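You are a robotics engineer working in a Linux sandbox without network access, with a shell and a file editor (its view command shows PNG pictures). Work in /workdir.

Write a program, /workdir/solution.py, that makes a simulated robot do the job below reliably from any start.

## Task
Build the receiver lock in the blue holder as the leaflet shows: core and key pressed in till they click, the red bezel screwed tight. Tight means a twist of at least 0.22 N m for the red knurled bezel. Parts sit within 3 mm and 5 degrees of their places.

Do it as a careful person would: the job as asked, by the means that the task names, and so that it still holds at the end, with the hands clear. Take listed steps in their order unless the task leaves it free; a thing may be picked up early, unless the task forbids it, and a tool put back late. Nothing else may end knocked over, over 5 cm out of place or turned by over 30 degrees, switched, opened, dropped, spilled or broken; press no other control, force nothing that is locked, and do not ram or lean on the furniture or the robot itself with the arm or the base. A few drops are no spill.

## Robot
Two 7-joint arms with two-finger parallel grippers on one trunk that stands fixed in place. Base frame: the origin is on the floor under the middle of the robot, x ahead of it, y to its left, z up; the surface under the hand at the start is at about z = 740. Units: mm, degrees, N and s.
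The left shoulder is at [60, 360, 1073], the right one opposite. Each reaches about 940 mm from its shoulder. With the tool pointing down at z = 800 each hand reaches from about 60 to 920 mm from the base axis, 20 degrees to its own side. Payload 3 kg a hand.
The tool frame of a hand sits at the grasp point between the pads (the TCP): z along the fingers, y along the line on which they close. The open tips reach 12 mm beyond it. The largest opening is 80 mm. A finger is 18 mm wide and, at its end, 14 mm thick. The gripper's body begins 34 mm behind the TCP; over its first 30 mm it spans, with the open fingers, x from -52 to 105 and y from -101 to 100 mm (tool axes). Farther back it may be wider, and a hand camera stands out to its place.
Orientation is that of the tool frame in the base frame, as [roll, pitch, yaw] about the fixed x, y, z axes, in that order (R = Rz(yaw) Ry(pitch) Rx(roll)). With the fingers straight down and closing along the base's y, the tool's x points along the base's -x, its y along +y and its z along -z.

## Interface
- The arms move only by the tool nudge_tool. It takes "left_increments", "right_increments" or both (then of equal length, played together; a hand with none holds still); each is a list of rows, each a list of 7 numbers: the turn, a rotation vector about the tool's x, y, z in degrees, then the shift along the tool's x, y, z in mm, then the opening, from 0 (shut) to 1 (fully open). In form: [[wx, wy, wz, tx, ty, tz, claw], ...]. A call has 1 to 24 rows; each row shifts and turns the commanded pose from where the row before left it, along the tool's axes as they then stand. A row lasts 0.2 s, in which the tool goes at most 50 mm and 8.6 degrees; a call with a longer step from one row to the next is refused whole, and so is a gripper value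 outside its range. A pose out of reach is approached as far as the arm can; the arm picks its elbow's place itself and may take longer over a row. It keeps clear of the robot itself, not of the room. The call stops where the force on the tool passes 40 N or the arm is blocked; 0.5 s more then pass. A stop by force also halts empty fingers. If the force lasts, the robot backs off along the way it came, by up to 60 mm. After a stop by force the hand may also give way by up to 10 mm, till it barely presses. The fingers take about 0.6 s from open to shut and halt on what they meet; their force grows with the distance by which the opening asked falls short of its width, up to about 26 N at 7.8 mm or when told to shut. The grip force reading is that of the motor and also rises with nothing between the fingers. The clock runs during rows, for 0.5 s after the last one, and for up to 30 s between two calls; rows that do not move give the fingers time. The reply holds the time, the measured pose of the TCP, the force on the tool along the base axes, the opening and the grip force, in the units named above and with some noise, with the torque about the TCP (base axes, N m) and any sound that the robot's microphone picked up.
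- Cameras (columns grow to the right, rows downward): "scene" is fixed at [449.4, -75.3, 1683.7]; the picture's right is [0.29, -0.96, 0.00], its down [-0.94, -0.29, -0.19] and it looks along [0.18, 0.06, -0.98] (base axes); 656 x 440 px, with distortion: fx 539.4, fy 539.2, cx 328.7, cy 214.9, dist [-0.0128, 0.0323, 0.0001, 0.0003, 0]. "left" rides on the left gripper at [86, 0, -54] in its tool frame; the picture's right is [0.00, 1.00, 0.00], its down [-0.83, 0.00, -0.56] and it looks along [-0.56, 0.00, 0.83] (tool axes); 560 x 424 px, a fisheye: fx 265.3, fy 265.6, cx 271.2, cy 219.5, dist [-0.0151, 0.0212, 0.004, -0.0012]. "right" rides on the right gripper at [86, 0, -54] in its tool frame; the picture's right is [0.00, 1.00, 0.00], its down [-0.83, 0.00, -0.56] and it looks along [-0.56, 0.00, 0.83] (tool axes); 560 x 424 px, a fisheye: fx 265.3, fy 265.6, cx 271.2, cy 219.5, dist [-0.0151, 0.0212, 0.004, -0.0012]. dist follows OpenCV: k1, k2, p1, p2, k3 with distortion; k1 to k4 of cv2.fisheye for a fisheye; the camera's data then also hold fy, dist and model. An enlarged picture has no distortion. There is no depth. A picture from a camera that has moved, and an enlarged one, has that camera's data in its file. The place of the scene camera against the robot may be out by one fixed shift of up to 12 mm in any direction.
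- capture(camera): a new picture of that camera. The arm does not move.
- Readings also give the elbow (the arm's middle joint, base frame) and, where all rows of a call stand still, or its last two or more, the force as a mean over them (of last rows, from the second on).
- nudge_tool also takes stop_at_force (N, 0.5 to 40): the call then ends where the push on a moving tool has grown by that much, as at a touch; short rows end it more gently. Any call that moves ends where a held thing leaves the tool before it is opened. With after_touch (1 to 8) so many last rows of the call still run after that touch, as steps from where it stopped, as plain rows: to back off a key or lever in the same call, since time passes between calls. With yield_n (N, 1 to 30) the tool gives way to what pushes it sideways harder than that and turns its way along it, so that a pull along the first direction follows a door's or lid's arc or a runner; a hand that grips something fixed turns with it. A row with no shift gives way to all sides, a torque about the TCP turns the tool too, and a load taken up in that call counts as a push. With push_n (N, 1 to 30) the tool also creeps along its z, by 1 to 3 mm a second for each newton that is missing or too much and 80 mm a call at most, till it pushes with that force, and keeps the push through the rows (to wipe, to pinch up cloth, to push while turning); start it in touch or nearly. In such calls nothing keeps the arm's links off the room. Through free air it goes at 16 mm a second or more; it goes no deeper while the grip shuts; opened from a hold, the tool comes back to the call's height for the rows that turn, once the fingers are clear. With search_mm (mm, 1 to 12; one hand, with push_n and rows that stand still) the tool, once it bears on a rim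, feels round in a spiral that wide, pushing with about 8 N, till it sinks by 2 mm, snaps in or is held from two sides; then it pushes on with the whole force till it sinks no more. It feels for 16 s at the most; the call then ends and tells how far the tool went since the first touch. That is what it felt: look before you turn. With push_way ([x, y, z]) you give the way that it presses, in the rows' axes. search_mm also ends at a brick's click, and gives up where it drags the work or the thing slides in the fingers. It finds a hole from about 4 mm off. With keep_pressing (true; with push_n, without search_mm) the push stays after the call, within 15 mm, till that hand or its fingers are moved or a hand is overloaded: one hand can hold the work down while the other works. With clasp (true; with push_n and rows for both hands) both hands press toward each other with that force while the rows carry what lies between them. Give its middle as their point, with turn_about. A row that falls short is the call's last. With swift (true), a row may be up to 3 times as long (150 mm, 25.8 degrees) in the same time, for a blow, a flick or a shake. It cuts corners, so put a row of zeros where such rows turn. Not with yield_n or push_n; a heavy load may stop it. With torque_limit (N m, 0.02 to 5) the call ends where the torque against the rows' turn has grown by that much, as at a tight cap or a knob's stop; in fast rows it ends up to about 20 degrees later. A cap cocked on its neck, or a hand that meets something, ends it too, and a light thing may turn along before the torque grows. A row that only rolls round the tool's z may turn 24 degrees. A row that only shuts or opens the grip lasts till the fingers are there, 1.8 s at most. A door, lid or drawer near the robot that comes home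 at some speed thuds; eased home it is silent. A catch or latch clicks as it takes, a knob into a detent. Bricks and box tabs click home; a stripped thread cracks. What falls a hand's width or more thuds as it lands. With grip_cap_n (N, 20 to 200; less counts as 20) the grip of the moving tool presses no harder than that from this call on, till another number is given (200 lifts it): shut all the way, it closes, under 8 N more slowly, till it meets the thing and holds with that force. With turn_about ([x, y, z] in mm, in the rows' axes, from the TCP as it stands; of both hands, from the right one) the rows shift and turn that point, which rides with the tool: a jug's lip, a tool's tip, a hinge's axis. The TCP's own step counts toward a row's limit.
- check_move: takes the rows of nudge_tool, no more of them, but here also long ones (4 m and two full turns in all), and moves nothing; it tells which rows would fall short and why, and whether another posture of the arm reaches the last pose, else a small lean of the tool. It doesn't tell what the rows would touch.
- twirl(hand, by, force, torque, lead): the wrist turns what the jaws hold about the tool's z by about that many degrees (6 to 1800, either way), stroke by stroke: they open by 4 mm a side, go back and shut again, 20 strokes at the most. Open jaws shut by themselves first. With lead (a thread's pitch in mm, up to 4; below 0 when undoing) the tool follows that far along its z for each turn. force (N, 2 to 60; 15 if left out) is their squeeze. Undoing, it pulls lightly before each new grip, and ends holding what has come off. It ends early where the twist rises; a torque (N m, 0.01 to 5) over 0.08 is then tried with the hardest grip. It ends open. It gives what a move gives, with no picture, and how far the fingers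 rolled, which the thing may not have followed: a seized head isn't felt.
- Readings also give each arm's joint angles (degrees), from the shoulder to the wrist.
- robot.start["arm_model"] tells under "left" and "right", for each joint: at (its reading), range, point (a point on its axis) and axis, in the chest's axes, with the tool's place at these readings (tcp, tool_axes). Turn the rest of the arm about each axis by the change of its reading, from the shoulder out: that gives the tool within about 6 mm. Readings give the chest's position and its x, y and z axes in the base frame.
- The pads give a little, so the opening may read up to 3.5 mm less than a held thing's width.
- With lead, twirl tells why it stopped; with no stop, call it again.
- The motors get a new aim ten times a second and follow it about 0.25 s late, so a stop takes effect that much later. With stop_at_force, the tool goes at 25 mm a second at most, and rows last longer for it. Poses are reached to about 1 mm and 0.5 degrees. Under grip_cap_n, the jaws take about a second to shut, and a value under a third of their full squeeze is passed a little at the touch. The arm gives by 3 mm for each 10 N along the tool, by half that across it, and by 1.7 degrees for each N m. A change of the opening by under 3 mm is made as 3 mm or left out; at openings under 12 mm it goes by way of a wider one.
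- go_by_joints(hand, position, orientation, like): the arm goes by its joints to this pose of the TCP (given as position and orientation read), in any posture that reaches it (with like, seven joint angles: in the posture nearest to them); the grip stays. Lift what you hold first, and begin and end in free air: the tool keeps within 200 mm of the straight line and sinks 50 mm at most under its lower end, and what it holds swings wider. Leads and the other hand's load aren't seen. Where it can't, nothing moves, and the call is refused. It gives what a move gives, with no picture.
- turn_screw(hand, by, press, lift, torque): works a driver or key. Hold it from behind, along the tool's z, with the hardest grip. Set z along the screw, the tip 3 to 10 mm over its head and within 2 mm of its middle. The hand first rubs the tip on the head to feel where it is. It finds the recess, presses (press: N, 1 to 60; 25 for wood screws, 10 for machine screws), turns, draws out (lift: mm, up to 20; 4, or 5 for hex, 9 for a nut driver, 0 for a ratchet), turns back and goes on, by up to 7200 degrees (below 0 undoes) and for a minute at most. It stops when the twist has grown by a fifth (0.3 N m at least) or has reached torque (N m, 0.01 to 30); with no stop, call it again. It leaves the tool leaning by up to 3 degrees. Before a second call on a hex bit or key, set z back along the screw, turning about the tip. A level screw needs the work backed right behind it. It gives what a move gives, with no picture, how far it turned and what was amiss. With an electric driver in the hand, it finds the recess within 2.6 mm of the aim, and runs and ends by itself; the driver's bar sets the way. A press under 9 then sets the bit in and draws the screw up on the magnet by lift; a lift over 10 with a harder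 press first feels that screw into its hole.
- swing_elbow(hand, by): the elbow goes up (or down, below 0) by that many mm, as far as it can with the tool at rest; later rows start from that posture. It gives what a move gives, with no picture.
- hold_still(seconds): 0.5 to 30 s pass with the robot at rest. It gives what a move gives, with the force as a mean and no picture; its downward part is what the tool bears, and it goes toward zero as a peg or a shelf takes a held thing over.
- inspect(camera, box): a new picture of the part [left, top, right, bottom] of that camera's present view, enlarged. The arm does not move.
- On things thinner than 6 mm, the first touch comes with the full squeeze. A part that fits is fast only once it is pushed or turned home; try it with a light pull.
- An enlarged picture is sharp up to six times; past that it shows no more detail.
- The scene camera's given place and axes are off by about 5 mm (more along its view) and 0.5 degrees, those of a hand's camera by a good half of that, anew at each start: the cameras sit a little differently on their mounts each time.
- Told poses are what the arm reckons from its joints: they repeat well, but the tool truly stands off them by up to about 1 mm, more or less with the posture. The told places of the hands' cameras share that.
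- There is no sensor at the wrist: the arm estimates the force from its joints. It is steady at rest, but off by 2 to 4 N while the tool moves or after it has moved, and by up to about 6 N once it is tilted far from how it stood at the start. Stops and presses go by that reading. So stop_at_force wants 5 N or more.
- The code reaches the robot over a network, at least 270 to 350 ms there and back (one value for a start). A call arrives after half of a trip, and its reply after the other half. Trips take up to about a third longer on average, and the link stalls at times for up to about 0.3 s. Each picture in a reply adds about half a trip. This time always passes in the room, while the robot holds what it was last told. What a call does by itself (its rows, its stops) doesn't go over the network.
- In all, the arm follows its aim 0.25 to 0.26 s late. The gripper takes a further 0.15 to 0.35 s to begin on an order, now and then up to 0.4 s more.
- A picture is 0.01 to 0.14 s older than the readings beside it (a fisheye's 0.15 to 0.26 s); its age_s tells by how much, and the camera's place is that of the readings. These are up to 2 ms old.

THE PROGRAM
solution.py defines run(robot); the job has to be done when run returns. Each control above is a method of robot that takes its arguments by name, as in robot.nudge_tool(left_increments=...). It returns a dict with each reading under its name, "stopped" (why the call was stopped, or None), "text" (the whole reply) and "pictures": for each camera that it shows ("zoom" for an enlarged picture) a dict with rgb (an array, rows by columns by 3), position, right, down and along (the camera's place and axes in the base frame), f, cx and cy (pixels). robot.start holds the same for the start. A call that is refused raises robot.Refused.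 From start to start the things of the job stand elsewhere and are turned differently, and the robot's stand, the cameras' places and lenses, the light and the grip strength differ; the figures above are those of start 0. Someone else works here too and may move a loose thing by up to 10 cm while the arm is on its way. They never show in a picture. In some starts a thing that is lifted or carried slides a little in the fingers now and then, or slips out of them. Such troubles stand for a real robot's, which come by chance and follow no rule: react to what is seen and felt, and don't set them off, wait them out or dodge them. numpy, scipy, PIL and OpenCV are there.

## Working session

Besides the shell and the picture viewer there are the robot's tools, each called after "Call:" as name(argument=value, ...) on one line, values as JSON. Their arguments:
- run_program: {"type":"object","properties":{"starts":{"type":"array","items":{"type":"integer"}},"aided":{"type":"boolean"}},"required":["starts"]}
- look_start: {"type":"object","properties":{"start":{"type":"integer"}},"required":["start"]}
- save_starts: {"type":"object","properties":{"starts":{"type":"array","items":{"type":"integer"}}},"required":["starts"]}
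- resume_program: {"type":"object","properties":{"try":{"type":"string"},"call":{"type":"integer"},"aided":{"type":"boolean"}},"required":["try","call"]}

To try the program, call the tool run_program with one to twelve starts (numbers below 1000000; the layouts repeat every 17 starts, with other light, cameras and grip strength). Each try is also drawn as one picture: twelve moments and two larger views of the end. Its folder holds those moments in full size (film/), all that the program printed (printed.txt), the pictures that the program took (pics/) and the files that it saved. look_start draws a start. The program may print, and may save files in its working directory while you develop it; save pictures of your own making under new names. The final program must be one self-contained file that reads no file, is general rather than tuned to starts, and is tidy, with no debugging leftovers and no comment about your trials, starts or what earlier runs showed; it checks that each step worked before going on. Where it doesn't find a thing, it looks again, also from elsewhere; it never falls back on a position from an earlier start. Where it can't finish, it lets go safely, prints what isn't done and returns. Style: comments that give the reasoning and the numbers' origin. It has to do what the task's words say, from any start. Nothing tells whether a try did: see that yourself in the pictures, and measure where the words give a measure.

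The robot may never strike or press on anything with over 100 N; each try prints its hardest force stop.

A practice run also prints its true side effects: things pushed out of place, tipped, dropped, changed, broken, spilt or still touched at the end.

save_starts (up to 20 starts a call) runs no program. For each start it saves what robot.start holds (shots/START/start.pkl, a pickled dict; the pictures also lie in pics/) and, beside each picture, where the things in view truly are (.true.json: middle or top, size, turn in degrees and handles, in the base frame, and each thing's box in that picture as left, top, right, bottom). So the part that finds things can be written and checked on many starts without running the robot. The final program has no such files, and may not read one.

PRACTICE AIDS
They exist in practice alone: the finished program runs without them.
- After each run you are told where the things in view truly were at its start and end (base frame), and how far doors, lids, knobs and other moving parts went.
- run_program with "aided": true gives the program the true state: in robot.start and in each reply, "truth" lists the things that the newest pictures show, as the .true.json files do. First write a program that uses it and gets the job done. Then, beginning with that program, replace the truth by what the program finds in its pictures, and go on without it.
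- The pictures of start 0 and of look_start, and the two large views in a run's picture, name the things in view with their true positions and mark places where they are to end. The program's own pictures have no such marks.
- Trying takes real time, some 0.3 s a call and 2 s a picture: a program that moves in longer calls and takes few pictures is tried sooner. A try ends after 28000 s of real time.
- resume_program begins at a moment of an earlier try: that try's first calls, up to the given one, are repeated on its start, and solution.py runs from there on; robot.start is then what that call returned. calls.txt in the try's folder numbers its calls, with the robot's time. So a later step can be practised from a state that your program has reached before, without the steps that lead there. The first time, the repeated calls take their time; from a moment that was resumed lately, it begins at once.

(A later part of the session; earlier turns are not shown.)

```bash
cd /workdir; cat dev/p3_vision.py dev/p4_search.py
```

```text
# ----------------------------------------------------------------------------
# Pictures, and fitting a shape's edges to them
# ----------------------------------------------------------------------------


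def camera_pose(picture):
    axes = frame(picture["right"], picture["down"], picture["along"], picture["position"])
    axes[:3, :3] = Rotation.from_matrix(axes[:3, :3]).as_matrix()
    return axes


def pixels(lens, local):
    """Where points, given in the camera's axes, appear in its picture."""
    x, y, z = np.moveaxis(np.asarray(local, float), -1, 0)
    if lens.get("model") == "fisheye":
        r = np.hypot(x, y) + 1e-9
        angle = np.arctan2(r, z)
        scale = angle * np.polyval([*lens["dist"][::-1], 1], angle ** 2) / r
    else:
        scale = 1 / np.maximum(z, 1e-3)
    return np.stack([lens["cx"] + lens["f"] * x * scale,
                     lens["cy"] + lens.get("fy", lens["f"]) * y * scale], axis=-1)


def sample(image, places, outside=0):
    places = np.clip(places, -1e4, 1e4).astype(np.float32)
    return cv2.remap(image, places[..., 0], places[..., 1], cv2.INTER_LINEAR,
                     borderValue=(outside,) * 3)


def gradient_tensor(image, blur, valid=...):
    """Products of the colour gradient (xx, xy, yy), in units of what counts as an edge."""
    smooth = cv2.GaussianBlur(image.astype(np.float32), (0, 0), blur)
    gx, gy = (cv2.Sobel(smooth, cv2.CV_32F, k, 1 - k, scale=0.125) for k in (1, 0))
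    tensor = np.stack([(a * b).mean(axis=2) for a, b in ((gx, gx), (gx, gy), (gy, gy))], axis=2)
    grain = math.sqrt(np.median((tensor[..., 0] + tensor[..., 2])[valid]))
    # A step of 4 % of the brightness counts, so that dark things get their due.
    level = 1.5 * grain + 0.04 * (smooth.mean(axis=2, keepdims=True) + 15) / (2.5 * blur)
    return tensor / level ** 2


def edge_strength(tensor, normals):
    """0 to 1 for an edge across the normal; edges over 30 degrees askew count nothing."""
    nx, ny = normals[..., 0], normals[..., 1]
    across = tensor[..., 0] * nx * nx + 2 * tensor[..., 1] * nx * ny + tensor[..., 2] * ny * ny
    return np.maximum(4 * across - 3 * (tensor[..., 0] + tensor[..., 2]), 0)


class View:
    """A picture, the pose of its camera, and the (shape, pose) pairs that may hide things."""

    def __init__(self, picture, pose, screens=()):
        self.lens, self.rgb, self.pose, self.screens = picture, picture["rgb"], pose, list(screens)
        self.tensors = {}

    @property
    def eye(self):
        return self.pose[:3, 3]

    def project(self, points):
        return pixels(self.lens, apply(inverse(self.pose), points))

    def shows(self, points, screens=()):
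        height, width = self.rgb.shape[:2]
        u, v = self.project(points).T
        shown = (u > 3) & (v > 3) & (u < width - 4) & (v < height - 4)
        shown[shown] = ~hidden([*self.screens, *screens], points[shown], self.eye)
        return shown

    def edges_of(self, shape, pose, screens=()):
        """The shape's edge points and directions, in its own frame, that this picture shows."""
        points, directions = shape.edges_from(apply(inverse(pose), self.eye))
        shown = self.shows(apply(pose, points), screens)
        return points[shown], directions[shown]

    def match(self, points, directions, reach):
        """For each edge point: the way across it, how far off (mm) an edge lies, how clearly."""
        sight = points - self.eye
        ways = np.cross(directions, unit(sight))
        seen_length = np.linalg.norm(ways, axis=1)
        ways = unit(ways)
        places = self.project(points)
        tangents = unit(self.project(points + directions) - places)
        normals = tangents[:, ::-1] * [1, -1]
        gain = ((self.project(points + ways) - places) * normals).sum(axis=1)  # pixels a mm
        stride = 2 ** max(0, math.ceil(math.log2(reach * np.median(np.abs(gain)) / 9)))
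        if stride not in self.tensors:
            self.tensors[stride] = gradient_tensor(self.rgb, 0.4 + 0.7 * stride)
        offsets = stride * np.arange(-12.0, 13.0)
        tensor = sample(self.tensors[stride], places[:, None] + offsets[:, None] * normals[:, None])
        power = np.sqrt(edge_strength(tensor, normals[:, None]))
        left, middle, right = power[:, :-2], power[:, 1:-1], power[:, 2:]
        peaks = (middle > left) & (middle >= right)
        fraction = 0.5 * (right - left) / np.where(peaks, 2 * middle - left - right, 1e9)
        gaps = (offsets[1:-1] + stride * fraction) / np.where(gain, gain, 1e-9)[:, None]
        merit = peaks * middle ** 2 / (middle ** 2 + 1) * np.exp(-(gaps / reach) ** 2)
        best = np.arange(len(points)), merit.argmax(axis=1)
        return ways, gaps[best], merit[best], seen_length


class Fit:
    """A pose with its evidence: the share of the edges found, and their length in mm."""

    def __init__(self, pose, share=0.0, length=0.0, weight=None, slips=()):
        self.pose, self.share, self.length = pose, share, length
        self.weight, self.slips = weight, slips

    @property
    def score(self):
        # Clutter alone matches about a third of any edges; only what is above that counts.
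        return (self.share - 0.35) * self.length if self.length else -np.inf


def fit_shape(shape, pose, views, reach=2.0, finest=0.25, trust=(20.0, 10.0), axes=np.eye(3),
              slip=0.4, screens=()):
    """Move the pose till the shape's edges lie on the pictures' edges.

    The search narrows from reach to finest (mm). trust says how far the given pose may be
    out, in degrees and mm, each as one number or as one for each of the axes. Every view may
    slip by about so many mm, since the arm's true place is off by that, differently each time.
    """
    first, count = pose, len(views)
    spread = np.concatenate([np.radians(np.broadcast_to(trust[0], 3)),
                             np.broadcast_to(trust[1], 3)])
    to_axes = np.kron(np.eye(2), axes.T) / spread[:, None]
    slips = np.zeros((count, 3))
    rounds = max(1, math.ceil(math.log(reach / finest) / math.log(1.5)) + 1)
    for k, width in enumerate([*np.geomspace(reach, finest, rounds), finest, finest]):
        if k % 3 == 0:
            shown = [view.edges_of(shape, pose, screens) for view in views]
        middle = apply(pose, shape.middle)
        blocks, gaps, merits, lengths = [], [], [], []
        for n, (view, (points, directions)) in enumerate(zip(views, shown)):
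            if len(points) < 5:
                continue
            points = apply(pose, points)
            ways, gap, merit, length = view.match(points + slips[n], directions @ pose[:3, :3].T,
                                                  width)
            rows = np.zeros((len(points), 6 + 3 * count))
            rows[:, :3], rows[:, 3:6] = np.cross(points - middle, ways), ways
            rows[:, 6 + 3 * n:9 + 3 * n] = ways
            blocks.append(rows), gaps.append(gap), merits.append(merit), lengths.append(length)
        if not blocks:
            return Fit(first)
        rows, gaps = np.vstack(blocks), np.concatenate(gaps)
        merits, lengths = np.concatenate(merits), np.concatenate(lengths)
        drift = np.concatenate([np.radians(turn_of(pose @ inverse(first))),
                                middle - apply(first, shape.middle)])
        prior = np.eye(6 + 3 * count) / slip ** 2
        prior[:6, :6] = to_axes.T @ to_axes
        pull = -prior @ np.concatenate([drift, slips.ravel()])
        step = np.zeros(len(prior))
        for _ in range(3):
            misfit = (gaps - rows @ step) / (0.5 * width)
            weights = merits * lengths / (1 + misfit ** 2) / width ** 2
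            weight = rows.T @ (rows * weights[:, None])
            step = np.linalg.solve(weight + prior, rows.T @ (weights * gaps) + pull)
        pose = about(middle, twist(step[:6])) @ pose
        slips += step[6:].reshape(count, 3)
    return Fit(pose, merits @ lengths / lengths.sum(), shape.spacing * lengths.sum(),
               weight[:6, :6], slips)


@cache
def template(shape, tilt, roll):
    """Edge points, their headings and the length that each stands for, on the search's grid.

    The shape is rolled about its z, tilted about x and seen down the z axis from 250 mm.
    Edges that lie side by side within a cell of the grid count once.
    """
    attitude = turn(X, tilt) @ turn(Z, roll) @ shift(*-shape.middle)
    points, directions = shape.edges_from(apply(inverse(attitude), 250 * Z))
    points, ahead = (apply(attitude, p) for p in (points, points + directions))
    points, ahead = (p[:, :2] / (1 - p[:, 2:] / 250) for p in (points, ahead))
    ways = ahead - points
    lengths, ways, size = shape.spacing * np.linalg.norm(ways, axis=1), unit(ways), shape.radius / 16
    near = np.exp(-0.5 * ((points[:, None] - points) ** 2).sum(axis=2) / size ** 2)
    crowding = (near * (ways @ ways.T) ** 4) @ lengths / (2.5 * size)
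    lengths = np.cumsum(lengths / np.maximum(crowding, 1))
    kept = np.searchsorted(lengths, lengths[-1] * stations(120, 1))
    return points[kept], np.arctan2(ways[kept, 1], ways[kept, 0]), lengths[-1] / 120


def guess_poses(shape, view, centre, spread, count=6, tilts=(0, 180)):
    """Rough poses, best first, for a shape whose middle shows within the spread of the centre.

    All attitudes whose axis leans by so many degrees (tilts) are tried, in steps of 10 to 15
    degrees, on a grid that is as coarse as these steps.
    """
    back = unit(view.eye - centre)
    side = unit(np.cross(back, [0.1, 1, 0.05]))
    plane = frame(side, np.cross(back, side), back, centre)
    cell = shape.radius / 16
    reach = math.ceil(spread / cell)
    half = reach + 19
    steps = (np.arange(3 * (2 * half + 1)) - 3 * half - 1) * cell / 3
    grid = np.stack([*np.meshgrid(steps, steps), np.zeros((len(steps),) * 2)], axis=-1)
    places = view.project(apply(plane, grid))
    coarseness = np.linalg.norm(places[0, 0] - places[-1, -1]) / len(steps)
    rgb = cv2.GaussianBlur(view.rgb, (0, 0), 0.3 * coarseness)
    tensor = gradient_tensor(cv2.remap(rgb, places.astype(np.float32), None, cv2.INTER_LINEAR,
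                                       borderMode=cv2.BORDER_REPLICATE), 0.8)
    maps, busy = [], cv2.medianBlur(tensor[..., 0] + tensor[..., 2], 5)
    for a in np.arange(12) * np.pi / 12:
        power = edge_strength(tensor, np.array([-math.sin(a), math.cos(a)])).astype(np.float32)
        # Shading on round metal is broad; only what stands out from its surroundings is an edge.
        power = cv2.dilate(power / (power + 1 + busy), np.ones((3, 3)))
        maps.append(cv2.GaussianBlur(power, (0, 0), 1.5)[1::3, 1::3])
    # One row for each heading and place of an edge point, one column for each shift of the shape.
    width = 2 * reach + 1
    table = np.lib.stride_tricks.sliding_window_view(np.array(maps), (width, width), axis=(1, 2))
    table = table.reshape(-1, width ** 2) - np.float32(0.25)
    spins = np.radians(np.arange(0, 360, 10))
    turns = np.array([plane @ turn(Z, math.degrees(spin)) for spin in spins])
    found = []
    for tilt in range(0, 181, 15):
        for roll in range(0, shape.period if 0 < tilt < 180 else 1, 15) or [0]:
            attitudes = turns @ turn(X, tilt) @ turn(Z, roll)
            lean = np.degrees(np.arccos(np.clip(attitudes[:, 2, 2], -1, 1)))
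            kept = np.flatnonzero((lean > tilts[0] - 10) & (lean < tilts[1] + 10))
            if not len(kept):
                continue
            points, headings, length = template(shape, tilt, roll)
            spots = (points @ [1, 1j]) * np.exp(1j * spins[kept, None]) / cell
            columns, rows = (np.clip(np.rint(v) + 19, 0, 38) for v in (spots.real, spots.imag))
            ways = np.rint((headings + spins[kept, None]) * 12 / np.pi) % 12
            index = ((ways * 39 + rows) * 39 + columns).astype(int).ravel()
            scores = csr_matrix((np.full(len(index), length, np.float32), index,
                                 len(points) * np.arange(len(kept) + 1)),
                                (len(kept), len(table))) @ table
            found += [(row.max(), row.argmax(), attitudes[k]) for k, row in zip(kept, scores)]
    poses = []
    for _, place, attitude in sorted(found, key=lambda entry: -entry[0])[:400]:
        row, column = np.array(divmod(place, width)) - reach
        pose = shift(*(cell * (column * plane[:3, 0] + row * plane[:3, 1]))) @ attitude \
            @ shift(*-shape.middle)
        if all(difference(shape, pose, other) > 0.35 * shape.radius for other in poses):
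            poses.append(pose)
            if len(poses) == count:
                break
    return poses


def difference(shape, a, b):
    """About how far the shape's surface moves between two poses, its symmetry apart."""
    step = inverse(a) @ b
    lean = angle_between(step[:3, 2], Z)
    roll = wrap(math.degrees(math.atan2(step[1, 0] - step[0, 1], step[0, 0] + step[1, 1])),
                shape.period) if shape.period else 0
    return np.linalg.norm(apply(step, shape.middle) - shape.middle) \
        + 0.7 * shape.radius * math.radians(math.hypot(lean, roll))


def around(pose, axes, step):
    """The pose and its eight neighbours in the plane of the first two axes, as starts for fits."""
    return [shift(*(axes[:3, :2] @ offset)) @ pose for offset in product((0, -step, step), repeat=2)]


def best_fit(shape, poses, views, reach=3.0, **options):
    """The best of the fits that start from these poses."""
    return max((fit_shape(shape, pose, views, reach, **options) for pose in poses),
               key=lambda fit: fit.score)


def best_roll(shape, pose, views, **options):
    """The lugs of barrel and core are too small to draw a fit round from afar."""
    rolls = range(0, 180, 15) if shape in (BARREL, CORE) else [0]
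    return best_fit(shape, [pose @ turn(Z, roll) for roll in rolls], views, 1.2, **options)
# ----------------------------------------------------------------------------
# Finding things on the table
# ----------------------------------------------------------------------------


def table_grid(cell, height):
    """Points over all of the table that the arms reach; rows go along y, columns along x."""
    x, y = np.meshgrid(np.arange(330, 1040, cell), np.arange(-440, 600, cell))
    return np.stack([x, y, np.full(x.shape, TABLE_Z + height)], axis=-1)


def peaks(image, apart, least):
    """The places (row, column) of the image's local maxima, highest first."""
    top = (image == cv2.dilate(image, np.ones((2 * apart + 1,) * 2))) & (image > least)
    return np.argwhere(top)[np.argsort(-image[top])]


def find_rectangles(view, screens, spans, height, yaws):
    """Poses, best first, at which the sides of a level rectangle lie on edges in the picture."""
    cell = 3.0
    grid = table_grid(cell, height)
    shown = view.shows(grid.reshape(-1, 3), screens).reshape(grid.shape[:2]).astype(np.uint8)
    plan = sample(cv2.GaussianBlur(view.rgb, (0, 0), 0.7), view.project(grid))
    tensor = gradient_tensor(plan, 1.0, shown > 0) * cv2.erode(shown, np.ones((7, 7)))[..., None]
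    corners, scores = np.array(rectangle(*spans.ravel())) / cell, []
    half = math.ceil(np.linalg.norm(corners, axis=1).max())
    for yaw in yaws:
        ends, score = corners @ turn(Z, yaw)[:2, :2].T + half, 0
        for k in (0, 1):
            power = edge_strength(tensor, turn(Z, yaw)[:2, 1 - k])
            sides = np.zeros((2 * half + 1,) * 2, np.float32)
            for a, b in (ends[[k, k + 1]], ends[[k + 2, (k + 3) % 4]]):
                along = np.rint(a + stations(300, 1)[:, None] * (b - a)).astype(int)
                np.add.at(sides, (along[:, 1], along[:, 0]), math.dist(a, b))
            score += cv2.filter2D((power / (power + 1)).astype(np.float32), -1, sides,
                                  borderType=cv2.BORDER_CONSTANT)
        scores.append(score)
    best = np.argmax(scores, axis=0)
    return [shift(*grid[row, column, :2], TABLE_Z) @ turn(Z, yaws[best[row, column]])
            for row, column in peaks(np.max(scores, axis=0), 4, 0)[:3]]


def find_fixture(shape, views, screens=(), load=()):
    """The best fit of the holder with its load, the board or the leaflet to pictures from above."""
    spans = np.array([shape.low, shape.high]).T[:2]
    height, yaws, turns = 12, range(0, 180, 3), (0, 180)
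    if shape is LEAFLET:  # it faces the robot, and only its foot lies on the table
        height, yaws, turns = 0, range(-136, -43, 2), (0,)
        spans[1, 1] = spans[1, 0] + 1.5
    fine = Group([(shape, np.eye(4)), *load])
    coarse = Group([*fine.members, (PLATE, np.eye(4))]) if shape is HOLDER else fine
    wide = [view for view in views if view.lens.get("model") == "fisheye"]
    level = dict(trust=((0.1, 0.1, 5), (15, 15, 0.5)), slip=1.5, screens=screens)
    fits = [fit_shape(coarse, pose @ turn(Z, angle), wide, reach=14, finest=2.5, **level)
            for view in wide for pose in find_rectangles(view, screens, spans, height, yaws)
            for angle in turns]
    fits.sort(key=lambda fit: -fit.score)
    return max((fit_shape(fine, fit.pose, views, reach=6, finest=0.8, **level) for fit in fits[:4]),
               key=lambda fit: fit.score)


def on_level(eye, points, z):
    """Where the lines of sight through the points meet the level."""
    return eye + (points - eye) * (z - eye[2]) / (points[..., 2:] - eye[2])


def settle(shape, pose, eye, ground):
    """The pose, moved along the line of sight till the shape rests on the ground."""
    sight = unit(apply(pose, shape.middle) - eye)
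    poses = np.array([shift(*(step * sight)) @ pose for step in np.arange(-45, 40, 1.5)])
    return poses[np.argmax(clearance(poses, shape.skin[::7], ground, limit=1) < 0)]


class Finder:
    """Looks for parts among the edges, in enlarged pictures, that no known thing accounts for."""

    CELL = 2.0

    def __init__(self, views, fixtures):
        self.views, self.ground = views, [TABLE, *fixtures]
        self.grid = table_grid(self.CELL, 16)  # about the height of a part's middle
        holders = [pose for shape, pose in fixtures if shape is HOLDER]
        printed = [(LABEL, pose) for pose in holders] + [f for f in fixtures if f[0] is LEAFLET]
        known = [*fixtures, *((PLATE, pose) for pose in holders)]
        self.plans = [self.stray_edges(view, printed, known) for view in views]

    def cells(self, view, points):
        """Column and row of the grid's cells that lie in line with the points."""
        places = on_level(view.eye, points, self.grid[0, 0, 2]) - self.grid[0, 0]
        return np.clip(np.rint(places[:, :2] / self.CELL), 0,
                       np.array(self.grid.shape[1::-1]) - 1).astype(np.int32)

    def stray_edges(self, view, printed, known):
        """A plan of the edges' directions, less all print and the edges of known things."""
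        tensor = gradient_tensor(view.rgb, 1.5)
        power = tensor[..., :1] + tensor[..., 2:]
        tensor = cv2.GaussianBlur(tensor * np.clip(power / 3 - 0.3, 0, 1) / (power + 1e-6), (0, 0), 2)
        feet = on_level(view.eye, self.grid, TABLE_Z).reshape(-1, 3)
        free = view.shows(feet, printed).reshape(self.grid.shape[:2]).astype(np.uint8)
        for shape, pose in known:
            columns, rows = self.cells(view, apply(pose, view.edges_of(shape, pose)[0])).T
            free[rows, columns] = 0
        return sample(tensor, view.project(self.grid)) * cv2.erode(free, np.ones((4, 4)))[..., None]

    def spots(self):
        """Places where stray edges run in more than one direction, clearest first."""
        bends = []
        for plan in self.plans:
            xx, xy, yy = cv2.split(cv2.GaussianBlur(plan, (0, 0), 9 / self.CELL))
            bends.append(xx + yy - np.hypot(xx - yy, 2 * xy))
        # A grey plunger on the grey table gives 0.09, the bare table under 0.01.
        return [self.grid[row, column] for row, column in peaks(np.max(bends, axis=0), 6, 0.04)[:25]]

    def gaps(self, view, shape, pose):
        """How far each cell of the grid lies outside the shape's outline in the view."""
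        outside = np.ones(self.grid.shape[:2], np.uint8)
        cv2.fillConvexPoly(outside, cv2.convexHull(self.cells(view, apply(pose, shape.skin[::3]))), 0)
        return self.CELL * cv2.distanceTransform(outside, cv2.DIST_L2, 3)

    def strike_out(self, shape, pose):
        for view, plan in zip(self.views, self.plans):
            plan[self.gaps(view, shape, pose) < 4] = 0

    def best_view(self, point):
        """The number of the view that shows the point nearest to its middle."""
        return np.argmin([np.abs(view.project(point) / view.rgb.shape[1::-1] - 0.5).max()
                          + (not view.shows(point[None])[0]) for view in self.views])

    def rate(self, part, pose):
        """A fit from this pose, and its merit: 0.35 to 0.75 for the right thing.

        Its edges are to be there, as stray ones; its colour is to be right; and no edges are to
        run on beyond its outline, as they do where it was fitted to a piece of something bigger.
        """
        shape, k = part.shape, self.best_view(apply(pose, part.shape.middle))
        view, density = self.views[k], self.plans[k][..., 0] + self.plans[k][..., 2]
        pose = fit_shape(shape, pose, [view], reach=max(4, shape.radius / 8), finest=2, slip=0.01,
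                         trust=(10, 4), screens=self.ground[1:]).pose
        fit = fit_shape(shape, pose, [view], finest=0.5, slip=0.01, trust=(10, 2),
                        screens=self.ground[1:])
        skin = apply(fit.pose, shape.skin[::5])
        shown = view.shows(skin, self.ground[1:])
        if shown.mean() < 0.45:
            return -np.inf, fit.pose
        gaps = self.gaps(view, shape, fit.pose)
        red, green, blue = np.log(np.median(sample(view.rgb, view.project(skin[shown])[None])[0], axis=0)
                                  / view.grey + 0.01)
        tint = np.array([(red + green + blue) / 3, min(red - green, 0.7), green - blue])
        off_colour = (((tint - part.tint) / [0.5, 0.15, 0.15]) ** 2).sum()
        return (fit.share - 0.15) * math.sqrt(fit.length / shape.radius / 10) - 0.04 * off_colour \
            + 0.5 * density[gaps <= 3].mean() - 0.5 * density[(gaps > 3) & (gaps < 9)].mean(), fit.pose

    def candidates(self, part, spots):
        """Merits and poses of the part at these spots."""
        shape, found = part.shape, []
        for spot in spots:
            view = self.views[self.best_view(spot)]
            guesses = guess_poses(shape, view, spot, max(20, 0.7 * shape.radius), 3,
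                                  (75, 105) if shape is PIN else (0, 180))
            found += [self.rate(part, settle(shape, pose, view.eye, self.ground)) for pose in guesses]
        return found

    def find(self, hints):
        """Poses by name, for as many as show of the parts that the hints map to likely poses."""
        poses, options = {}, {}
        for part, likely in hints.items():
            options[part] = [self.rate(part, pose) for pose in likely]
            merit, pose = max(options[part], key=lambda entry: entry[0], default=(0, None))
            log("hint", part.name, merit)
            if merit > 0.33:
                poses[part.name] = pose
                self.strike_out(part.shape, pose)
                del options[part]
        spots = self.spots()
        for part in options:
            options[part] = sorted(options[part] + self.candidates(part, spots),
                                   key=lambda entry: -entry[0])

        def lead(part):
            """By how much the best place for the part beats the next."""
            places = [apply(pose, part.shape.middle) for _, pose in options[part]]
            return options[part][0][0] - max([0] + [
                merit for (merit, _), place in zip(options[part], places)
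                if math.dist(place, places[0]) > 20])

        # The part that is surest gets its place first; a plunger, say, also fits the core's head.
        while options := {part: found for part, found in options.items() if found and found[0][0] > 0.2}:
            part = max(options, key=lead)
            log("found", part.name, options[part][0][0], lead(part))
            poses[part.name] = pose = options.pop(part)[0][1]
            view = self.views[self.best_view(apply(pose, part.shape.middle))]
            gaps = self.gaps(view, part.shape, pose).T
            for other, found in options.items():
                found[:] = [(merit, pose) for merit, pose in found if gaps[tuple(
                    self.cells(view, apply(pose, [other.shape.middle]))[0])] > 4]
        return poses
```

```bash
cd /workdir; cat dev/p5_arm.py dev/p6_grips.py
```

```text
# ----------------------------------------------------------------------------
# The arms
# ----------------------------------------------------------------------------

FULL_OPENING = 80.0


class Trouble(Exception):
    """A step didn't go as planned; whoever catches this looks again and tries anew."""


class Moved(Trouble):
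    """The thing of this name isn't where it was."""


class Kinematics:
    """An arm's joints, for many poses at a time."""

    def __init__(self, start, side):
        model = start["arm_model"][side]
        chest = frame(*start["chest axes"], start["chest position"])
        self.zero = np.array(model["at"])
        self.points = apply(chest, model["point"])
        self.axes = unit(np.array(model["axis"]) @ chest[:3, :3].T)
        self.tool = chest @ frame(*model["tool_axes"], model["tcp"])
        self.low, self.high = np.array(model["range"]).T + [[5], [-5]]
        self.low[3] = 36  # the arm is straight at 27 degrees, where it can't be steered

    def chain(self, joints):
        """Tool poses, and each joint's point and axis."""
        joints = np.atleast_2d(joints)
        link = np.tile(np.eye(4), (len(joints), 1, 1))
        points, axes = [], []
        for point, axis, angle in zip(self.points, self.axes, np.radians(joints - self.zero).T):
            points.append(link[:, :3, :3] @ point + link[:, :3, 3])
            axes.append(link[:, :3, :3] @ axis)
            link[:, :3, :3] = Rotation.from_rotvec(axes[-1] * angle[:, None]).as_matrix() \
                @ link[:, :3, :3]
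            link[:, :3, 3] = points[-1] - link[:, :3, :3] @ point
        return link @ self.tool, np.stack(points, axis=1), np.stack(axes, axis=1)

    def cramp(self, joints):
        """How far each joint is into the last 25 degrees of its range, signed, as a fraction."""
        return (np.maximum(joints - self.high + 25, 0) - np.maximum(self.low + 25 - joints, 0)) / 25

    def solve(self, poses):
        """Joint angles with the elbow up, and their strain, which is infinite out of reach."""
        poses = np.reshape(poses, (-1, 4, 4))
        joints = np.tile([0.0, 20, 0, 110, 0, 50, 0], (len(poses), 1))
        roll_middle = (self.low[6] + self.high[6]) / 2
        for k in range(45):
            tool, points, axes = self.chain(joints)
            askew = poses[:, :3, :3] @ tool[:, :3, :3].transpose(0, 2, 1)
            error = np.hstack([(poses[:, :3, 3] - tool[:, :3, 3]) / 300,
                               Rotation.from_matrix(askew).as_rotvec()])
            jacobian = np.concatenate([np.cross(axes, tool[:, None, :3, 3] - points) / 300, axes], 2)
            ease = -0.25 * self.cramp(joints) * (10 < k < 38)
            ease[:, 2] -= 0.15 * np.radians(joints[:, 2]) * (k < 38)
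            rest = error - (ease[:, None] @ jacobian)[:, 0]
            damped = jacobian.transpose(0, 2, 1) @ jacobian + 0.002 * np.eye(6)
            step = np.degrees(ease + (jacobian @ np.linalg.solve(damped, rest[..., None]))[..., 0])
            joints += step * np.minimum(1, 25 / (np.abs(step).max(axis=1, keepdims=True) + 1e-9))
            if k < 15:  # the wrist's roll may still go round the other way
                joints[:, 6] = roll_middle + wrap(joints[:, 6] - roll_middle)
                joints[:, :6] = np.clip(joints[:, :6], self.low[:6], self.high[:6])
            else:
                joints = np.clip(joints, self.low, self.high)
        strain = (self.cramp(joints) ** 2).sum(axis=1) + (joints[:, 2] / 90) ** 2
        return joints, np.where(np.abs(error).max(axis=1) < 0.003, strain, np.inf)

    def balls(self, joints):
        """Balls of 65 mm radius that cover wrist, forearm and elbow."""
        _, points, axes = self.chain(joints)
        elbow, wrist = points[:, 3], points[:, 5]
        return np.stack([wrist + 60 * axes[:, 5], wrist - 60 * axes[:, 5],
                         *[wrist + s * (elbow - wrist) for s in (0, 0.25, 0.5, 0.75, 1)]], axis=1)


def room(poses, opening, things, load=None, limit=20.0):
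    """The least clearance of fingers, load and hand at each pose; the hand wants 4 mm more."""
    tips = [apply(pose, FINGER.skin) for pose in finger_poses(np.eye(4), opening)]
    if load:
        tips.append(apply(load[1], load[0].skin[::4]))
    return np.minimum(clearance(poses, np.vstack(tips), things, limit),
                      clearance(poses, HAND.skin, things, limit + 4) - 4)


class Arm:
    """One arm with its gripper and camera. world maps names to the (shape, pose) of things."""

    def __init__(self, robot, side, world, readings):
        self.robot, self.side, self.world, self.readings = robot, side, world, readings
        self.kinematics = Kinematics(robot.start, side)
        self.lens = robot.start["pictures"][side]
        self.mount = MOUNT
        self.claw = min(1.0, self.opening / FULL_OPENING)
        self.other = None
        self.held = None  # the shape and pose, in the tool frame, of what the fingers hold
        self.whim = 0 * X  # after a trouble: a dislike for some attitudes, so that others are tried
        self.clicks = 0  # how many were heard during this arm's calls

    # -- readings

    @property
    def pose(self):
        pose = shift(*self.readings[self.side + "_position"])
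        pose[:3, :3] = Rotation.from_euler("xyz", self.readings[self.side + "_orientation"],
                                           degrees=True).as_matrix()
        return pose

    @property
    def opening(self):
        return self.readings[self.side + "_opening"]

    @property
    def joints(self):
        return np.array(self.readings[self.side + "_joint angles"])

    @property
    def force(self):
        return np.array(self.readings[self.side + "_wrist_force"])

    @property
    def is_gripping(self):
        return self.opening > 2.5 and self.readings[self.side + "_grip_force"] > 0.7

    def call(self, control, **arguments):
        try:
            reply = getattr(self.robot, control)(**arguments)
        except self.robot.Refused as refusal:
            raise Trouble(f"{control} was refused: {refusal}") from None
        self.readings.update(reply)
        self.clicks += any(sound in str(reply.get("heard")) for sound in ("snap", "click"))
        if reply.get("heard") or reply["stopped"]: log("call", control, self.side, reply["time_s"], reply.get("heard"), str(reply["stopped"])[:110])
        return reply

    # -- room to move

    def outline(self):
        """The hand and its load as things in another's way."""
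        load = [(self.held[0], self.pose @ self.held[1])] if self.held else []
        return hand_outline(self.pose, self.opening) + load

    def things(self, *but):
        """All that this hand must keep clear of."""
        return [thing for name, thing in self.world.items() if name not in but] + self.other.outline()

    def room(self, poses):
        return room(poses, self.opening, self.things(), self.held)

    def strain(self, poses):
        """Joint angles and their strain; that is infinite, too, where the links would touch."""
        joints, strain = self.kinematics.solve(poses)
        balls = self.kinematics.balls(joints)
        gap = balls[..., 2].min(axis=1) - TABLE_Z
        if "leaflet" in self.world:
            shape, pose = self.world["leaflet"]
            gaps = shape.distance(apply(inverse(pose), balls.reshape(-1, 3)))
            gap = np.minimum(gap, gaps.reshape(len(joints), -1).min(axis=1))
        strain += np.linalg.norm(self.whim) + np.reshape(poses, (-1, 4, 4))[:, :3, 0] @ self.whim
        return joints, np.where(gap > 80, strain, np.inf)

    # -- moving

    def rows_along(self, poses, stride=48.0):
        """Rows of nudge_tool from here through the poses, none over the limits of a row."""
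        rows, here = [], self.pose
        for pose in poses:
            step = inverse(here) @ pose
            spin = turn_of(step)
            count = math.ceil(max(np.linalg.norm(step[:3, 3]) / stride,
                                  np.linalg.norm(spin) / 8.3, 1e-9))
            for k in range(count):
                way = turn(spin, k / count)[:3, :3].T @ step[:3, 3]
                rows.append([*(spin / count), *(way / count), self.claw])
            here = pose
        return rows

    def still(self, count=1):
        return [[0.0] * 6 + [self.claw]] * count

    def nudge(self, rows, **options):
        """Play the rows; the reply is that of the last call, or of the one that was stopped."""
        for k in range(0, len(rows), 24):
            part = [[float(v) for v in row] for row in rows[k:k + 24]]
            reply = self.call("nudge_tool", **{self.side + "_increments": part}, **options)
            if reply["stopped"]:
                break
        return reply

    def miss(self, goal):
        return distance_between(self.pose, goal)

    def move(self, *poses, within=2.5, stride=48.0):
        """Go straight through the poses.

        The joints stick by half a mm, so a close tolerance takes a few corrections. The still
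        row at the end lets the arm come to rest before its pose is read.
        """
        goal = poses[-1]
        if all(self.miss(pose) < within for pose in poses):
            return
        for _ in range(4):
            stopped = self.nudge(self.rows_along(poses, stride) + self.still())["stopped"]
            if stopped:
                raise Trouble(stopped)
            if self.miss(goal) < within or self.miss(goal) > 15:
                break
            poses = [goal]
        if self.miss(goal) > max(within, 2.5):
            raise Trouble(f"the {self.side} hand fell {self.miss(goal):.0f} mm short")

    def is_clear(self, route, margin):
        """Whether the straight ways through these poses keep the margin, where the ends allow."""
        dense = np.array([shift(*(s * (q[:3, 3] - p[:3, 3]))) @ p
                          @ turn(turn_of(inverse(p) @ q), s) for p, q in zip(route, route[1:])
                          for s in stations(distance_between(p, q), 10)])
        ends = np.array([route[0], route[-1]])
        away = np.array([[distance_between(end, pose) for pose in dense] for end in ends])
        wanted = (self.room(ends)[:, None] + 0.15 * away - 1).min(axis=0)
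        return (self.room(dense) >= np.minimum(wanted, margin)).all()

    def travel(self, goal):
        """Go to a pose in free air, by the lowest way that is clear.

        Far moves go by the joints, to the posture that was planned; in a long series of rows
        the shoulder would wind itself up to its stop.
        """
        start = self.pose
        heights = max(start[2, 3], goal[2, 3]) + np.array([40, 90, 150, 150, 230])
        vias = [(start, goal)] + [
            [shift(-back, 0, max(0, min(height, 1090) - pose[2, 3])) @ pose for pose in (start, goal)]
            for height, back in zip([min(start[2, 3], goal[2, 3]) + 100, *heights],
                                    (0, 0, 0, 0, 100, 150))]
        # Beside the other hand, the way out or in is along the fingers.
        vias += [(a, goal @ shift(z=-back)) for a in (start, vias[2][0]) for back in (70, 150)]
        vias += [(start @ shift(z=-back), b) for b in (goal, vias[2][1]) for back in (70, 150)]
        joints, strain = self.strain([b for _, b in vias])
        if strain[0] == np.inf:
            raise Trouble(f"the {self.side} hand can't reach that pose")
        far = np.abs(joints[0] - self.joints).max() > 50
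        for (a, b), posture in zip(np.array(vias)[strain < np.inf], joints[strain < np.inf]):
            if not far:
                if self.is_clear([start, a, b, goal], 12):
                    return self.move(a, b, goal)
                continue
            fractions = np.linspace(0, 1, 30)[:, None]
            swing = self.kinematics.chain(self.joints + fractions * (posture - self.joints))[0]
            swing[:, :3, 3] += (1 - fractions) * (a - start)[:3, 3]
            if room(swing, self.opening, self.things(), self.held, limit=36).min() > 35 \
                    and self.is_clear([start, a], 12) and self.is_clear([b, goal], 12):
                self.move(a)
                self.swing(b, posture)
                return self.move(goal)
        raise Trouble(f"no clear way for the {self.side} hand")

    def swing(self, goal, posture):
        attitude = Rotation.from_matrix(goal[:3, :3]).as_euler("xyz", degrees=True)
        reply = self.call("go_by_joints", hand=self.side, position=goal[:3, 3].tolist(),
                          orientation=attitude.tolist(), like=posture.tolist())
        log("swung", self.side, reply["time_s"], self.miss(goal), self.joints - posture)
        if reply["stopped"]:
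            raise Trouble(reply["stopped"])

    def park(self):
        """Wait high at the robot's side, clear of the work and of the other arm."""
        spot = shift(440, 500 if self.side == "left" else -500, 1030) @ DOWN
        if self.miss(spot) > 10:
            self.travel(spot)

    def set_opening(self, opening):
        self.claw = float(np.clip(opening / FULL_OPENING, 0, 1))
        return self.nudge(self.still(2))

    def feel(self, goal, force, stride=2.0):
        """Go slowly to the goal, but stop at a touch; returns whether there was one.

        A stop comes 0.25 s late; at a stride of 2 mm a row, that adds 2.5 mm and 8 N.
        """
        stopped = self.nudge(self.rows_along([goal], stride) + self.still(),
                             stop_at_force=force)["stopped"]
        if stopped and "left the tool" in stopped:
            raise Trouble(stopped)
        return bool(stopped)

    def feel_along(self, way, force, stride=2.0):
        """The same by a vector, with no aim sideways that would work against a bore's walls."""
        return self.feel(shift(*way) @ self.pose, force, stride)

    def sneak(self, goal, back, *distances):
        """Near the goal in legs that end so far back from it, each aimed anew.

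        A joint that changes its way sticks at first, so one long leg would stray by up to 2 mm.
        """
        for distance in distances:
            leg = shift(*(distance * back)) @ goal
            if self.feel(leg, 10, stride=3) and self.feel(leg, 8, stride=1):
                raise Trouble(f"the {self.side} hand met something")

    def relax(self):
        """Take back a push; the arm gives by 3 mm for each 10 N."""
        self.feel_along(0.25 * max(0, self.force[2] - 3) * Z, 30)

    def withdraw(self, distance):
        self.move(self.pose @ shift(z=-distance), stride=25)

    def let_go(self):
        self.held = None
        self.set_opening(self.opening + 9)
        self.withdraw(45)

    # -- looking

    def view_of(self, picture):
        # The picture tells the attitude more finely; the position is to agree with the tool's.
        tool = camera_pose(picture) @ inverse(MOUNT)
        tool[:3, 3] = self.pose[:3, 3]
        view = View(picture, tool @ self.mount,
                    [(PALM, tool), *hand_outline(tool, self.opening)[1:], *self.other.outline()[:3]])
        view.tool = tool
        return view

    def capture(self):
        return self.view_of(self.call("capture", camera=self.side)["pictures"][self.side])

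    def photograph(self, point, radius):
        """An enlarged picture of what lies within the radius of the point."""
        local = apply(inverse(self.pose @ self.mount), point)
        u, v = pixels(self.lens, local)
        half = self.lens["f"] * math.atan2(radius, np.linalg.norm(local))
        height, width = self.lens["rgb"].shape[:2]
        box = np.clip([u - half, v - half, u + half, v + half], 0, [width, height] * 2)
        return self.view_of(self.call("inspect", camera=self.side,
                                      box=[int(b) for b in box])["pictures"]["zoom"])

    def viewpoints(self, point, distance, sight=-Z, span=12):
        """Reachable, clear tool poses that show the point about along the sight, best first.

        All within the span, in degrees, around the point is to be in the picture.
        """
        poses, costs = [], []
        for yaw in range(-180, 180, 30):
            for lean in (-12, 0, 15, 30):
                attitude = turn(Z, yaw) @ DOWN @ turn(Y, -lean)
                # Between these angles from the tool's z, neither fingers nor frame get in the way.
                wanted = attitude[:3, :3].T @ unit(sight)
                down = np.clip(math.degrees(math.atan2(-wanted[0], wanted[2])), span - 8, 47 - span)
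                aside = np.clip(math.degrees(math.asin(wanted[1])), span - 34, 34 - span)
                line = (attitude @ turn(Y, -down) @ turn(X, -aside))[:3, 2]
                poses.append(shift(*(point - distance * line - apply(attitude, MOUNT[:3, 3]))) @ attitude)
                costs.append((angle_between(line, sight) / 12) ** 2 + (lean / 40) ** 2)
        poses = np.array(poses)
        joints, strain = self.strain(poses)
        costs = costs + strain + np.abs(joints - self.joints).max(axis=1) / 90
        costs[self.room(poses) < 12] = np.inf
        return [poses[k] for k in np.argsort(costs) if costs[k] < np.inf]

    def face(self, point, distance, sight=-Z, **options):
        """Bring the camera to where it sees the point from about that far and along the sight."""
        trouble = Trouble(f"the {self.side} camera can't be brought there")
        for pose in self.viewpoints(point, distance, sight, **options)[:3]:
            try:
                return self.travel(pose)
            except Trouble as error:
                trouble = error
        raise trouble

    def calibrate(self):
        """Find where the camera truly sits (up to 6 mm off) by the look of the open fingers.

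        That makes pictures right at the fingertips. The camera may be askew by 0.3 degrees as
        well, which is 0.2 mm at 40 mm from them, where the last look at anything is taken.
        """
        self.set_opening(FULL_OPENING)
        view = self.photograph(self.pose[:3, 3], 58)
        view.screens = []
        fit = max((fit_shape(pad_lines(self.opening), view.tool @ shift(*offset), [view], reach=3,
                             finest=0.3, trust=(0.01, 5), slip=0.01)
                   for offset in product((-3.5, 0, 3.5), repeat=3)), key=lambda fit: fit.share)
        if fit.share < 0.4:
            raise Trouble(f"the {self.side} camera doesn't show its fingers clearly")
        self.mount = inverse(fit.pose) @ view.tool @ self.mount
        log("calibrated", self.side, fit.share, (inverse(MOUNT) @ self.mount)[:3, 3])
# ----------------------------------------------------------------------------
# Choosing grips
# ----------------------------------------------------------------------------


class Grip:
    """The tool's pose in a part's frame, the width between the pads, and what speaks against it."""

    def __init__(self, pose, width, cost=0.0, opening=None):
        self.pose, self.width, self.cost, self.opening = pose, width, cost, opening


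def grip_pose(height, depth, roll, lean):
    """The point at that height on the part's axis lies at that z of the tool."""
    return shift(z=height) @ turn(Z, roll) @ turn(Y, lean) @ DOWN @ shift(z=-depth)


def rolls_of(zone, pose):
    """The ways the pads may close on a zone; on a round one, the first of them is level."""
    if zone[3] is None:
        return heading(pose[2, :3]) + np.arange(0, 360, 15)
    return zone[3], zone[3] + 180


def contact(zone, tool):
    """The length of the zone that lies between the pads."""
    axis = np.outer(np.arange(zone[0], zone[1], 0.5), Z)
    return 0.5 * (FINGER.solids[0].distance(apply(inverse(tool), axis) + 5 * Y) < -0.4).sum()


def fitting(part, grips):
    """Those grips in which nothing but the pads' faces meets the part."""
    kept = []
    for width in {grip.width for grip in grips}:
        alike = [grip for grip in grips if grip.width == width]
        gaps = clearance([inverse(grip.pose) for grip in alike], part.shape.skin[::2],
                         hand_outline(np.eye(4), width + 0.8), limit=1.0)
        kept += [grip for grip, gap in zip(alike, gaps) if gap > 0.1]
    return kept


def building_grips(part, pose):
    """The grips with which a part can be built in."""
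    zone, (height, depth, leans) = part.zones[0], part.hold
    return fitting(part, [
        Grip(grip_pose(height, depth, roll, lean), zone[2], ((abs(lean) - leans[0]) / 20) ** 2)
        for roll in rolls_of(zone, pose) for lean in leans])


def lifting_grips(part, pose):
    """The grips from above with which a part can be lifted as it lies."""
    up, grips = pose[2, :3], []
    for zone in part.zones:
        heights = np.arange(zone[0] - 4, zone[1] + 5, max(2.5, (zone[1] - zone[0]) / 7))
        for roll in rolls_of(zone, pose):
            steepest = math.degrees(math.atan2(up @ turn(Z, roll)[:3, 0], up[2]))
            for lean in steepest + np.array([0, -12, 12, -24, 24, -36, 36]):
                attitude = grip_pose(0, 0, roll, lean)
                slant = angle_between(-attitude[:3, 2], up)
                if slant > 40:
                    continue
                for height, depth in product(heights, (3, 6, 9)):
                    tool = shift(z=height) @ attitude @ shift(z=-depth)
                    length = contact(zone, tool)
                    # A long line of contact near the part's middle keeps it from swinging.
                    cost = (max(0, 12 - length) / 5) ** 2 + (slant / 30) ** 2 + depth / 20 \
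                        + abs(height - part.shape.middle[2]) / 30 + 2 * abs(up @ tool[:3, 1])
                    if length >= 4:
                        grips.append(Grip(tool, zone[2], cost))
    return grips


def reachable(arm, pose, grips):
    """The grips that this arm can take and lift from, with its strain added to their cost."""
    if not grips:
        return []
    # Grips of one attitude lie within a few cm of each other, so one of them stands for all.
    kinds = [grip.pose[:3, :3].round(3).tobytes() for grip in grips]
    tools = dict(zip(kinds, (pose @ grip.pose for grip in grips)))
    poses = np.array(list(tools.values()))
    strain = arm.strain(np.vstack([poses, poses @ shift(z=-60)]))[1].reshape(2, -1).max(axis=0)
    strain = dict(zip(tools, strain))
    return [Grip(grip.pose, grip.width, grip.cost + strain[kind])
            for grip, kind in zip(grips, kinds) if strain[kind] < np.inf]


def with_room(part, pose, grips, things, least=0.7):
    """Yields the grips that the open fingers can get to, about best first, with their opening."""
    grips = sorted(grips, key=lambda grip: grip.cost)
    for first in range(0, len(grips), 50):
        found = []
        for grip in fitting(part, grips[first:first + 50]):
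            tool = pose @ grip.pose
            if room(tool, grip.width, things, limit=3)[0] < least:
                continue
            way = [tool @ shift(z=-back) for back in (0, 12, 30)]
            gap, margin = max((min(room(way, grip.width + 2 * margin, things, limit=3).min(),
                                   room(way, grip.width + 2 * margin, [(part.shape, pose)],
                                        limit=3).min() + 0.5), margin) for margin in (2.5, 5))
            if gap >= least:
                found.append(Grip(grip.pose, grip.width, grip.cost + 0.3 * (3 - gap) ** 2,
                                  grip.width + 2 * margin))
        yield from sorted(found, key=lambda grip: grip.cost)


def beside(grips, giver, width):
    """The grips that a second hand can take, and see to, while the giver's tool holds on."""
    if not grips:
        return []
    things = hand_outline(giver, width) + hand_outline(giver, width + 8)[1:]
    way = np.array([[grip.pose @ shift(z=-back) for back in (0, 15, 30, 70)] for grip in grips])
    gaps = np.minimum(*(room(way, grips[0].width + more, things, limit=5) for more in (0, 8)))
    cameras = (way[:, 2:] @ MOUNT)[..., :3, 3].reshape(-1, 1, 3)
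    fractions = np.linspace(0, 0.8, 12)[:, None]
    targets = np.repeat(way[:, 0, 2, 3], 2)[:, None, None] * Z
    sights = apply(inverse(giver), cameras + fractions * (targets - cameras)).reshape(-1, 3)
    shown = HAND.distance(sights).reshape(len(grips), -1).min(axis=1) > 6
    return [Grip(grip.pose, grip.width, grip.cost + 0.15 * (5 - gap) ** 2, grip.width + 8)
            for grip, gap in zip(grips, gaps.reshape(-1, 4).min(axis=1) * shown) if gap > 1.2]


def meeting(giver, taker, grips, things):
    """Where the giver's tool is to be, and by which grip the taker is to take its load; or None.

    Each hand comes from its own side. Low places are preferred: from there a part falls less.
    """
    side = 1 if giver.side == "left" else -1
    attitudes = np.array([turn(Z, side * bearing) @ turn(Y, -slant) @ turn(Z, roll) @ DOWN
                          for bearing in (-30, -60, -90) for slant in (20, 45, 70, 90)
                          for roll in range(0, 360, 20)])
    grips = sorted(grips, key=lambda grip: grip.cost)[:12]
    steps = np.array([giver.held[1] @ grip.pose for grip in grips])
    for height in (110, 150, 200):
        gives = shift(540, 0, TABLE_Z + height) @ attitudes
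        give_joints, give_strain = giver.strain(gives)
        give_strain[room(gives, giver.opening, things, giver.held) < 15] = np.inf
        takes = gives[:, None] @ steps
        fair = (give_strain < 1)[:, None] & (side * takes[..., 1, 2] > 0.2) & (takes[..., 2, 2] < 0.1)
        give, grip = np.nonzero(fair)
        if not len(give):
            continue
        takes = takes[give, grip]
        take_joints, take_strain = taker.strain(takes)
        apart = np.linalg.norm(giver.kinematics.balls(give_joints[give])[:, :, None]
                               - taker.kinematics.balls(take_joints)[:, None], axis=3)
        costs = give_strain[give] + take_strain + [grips[k].cost for k in grip] \
            + np.abs(give_joints[give] - giver.joints).max(axis=1) / 150 \
            + takes[:, 2, 2] ** 2 / 4 + np.where(apart.min(axis=(1, 2)) > 200, 0, np.inf)
        for k in np.argsort(costs)[:30]:
            way = [takes[k], takes[k] @ shift(z=-70)]
            if costs[k] < np.inf and room(way, 50, things).min() > 15 \
                    and taker.strain(way)[1].max() < 1.5:
                return gives[give[k]], grips[grip[k]]
    return None
```

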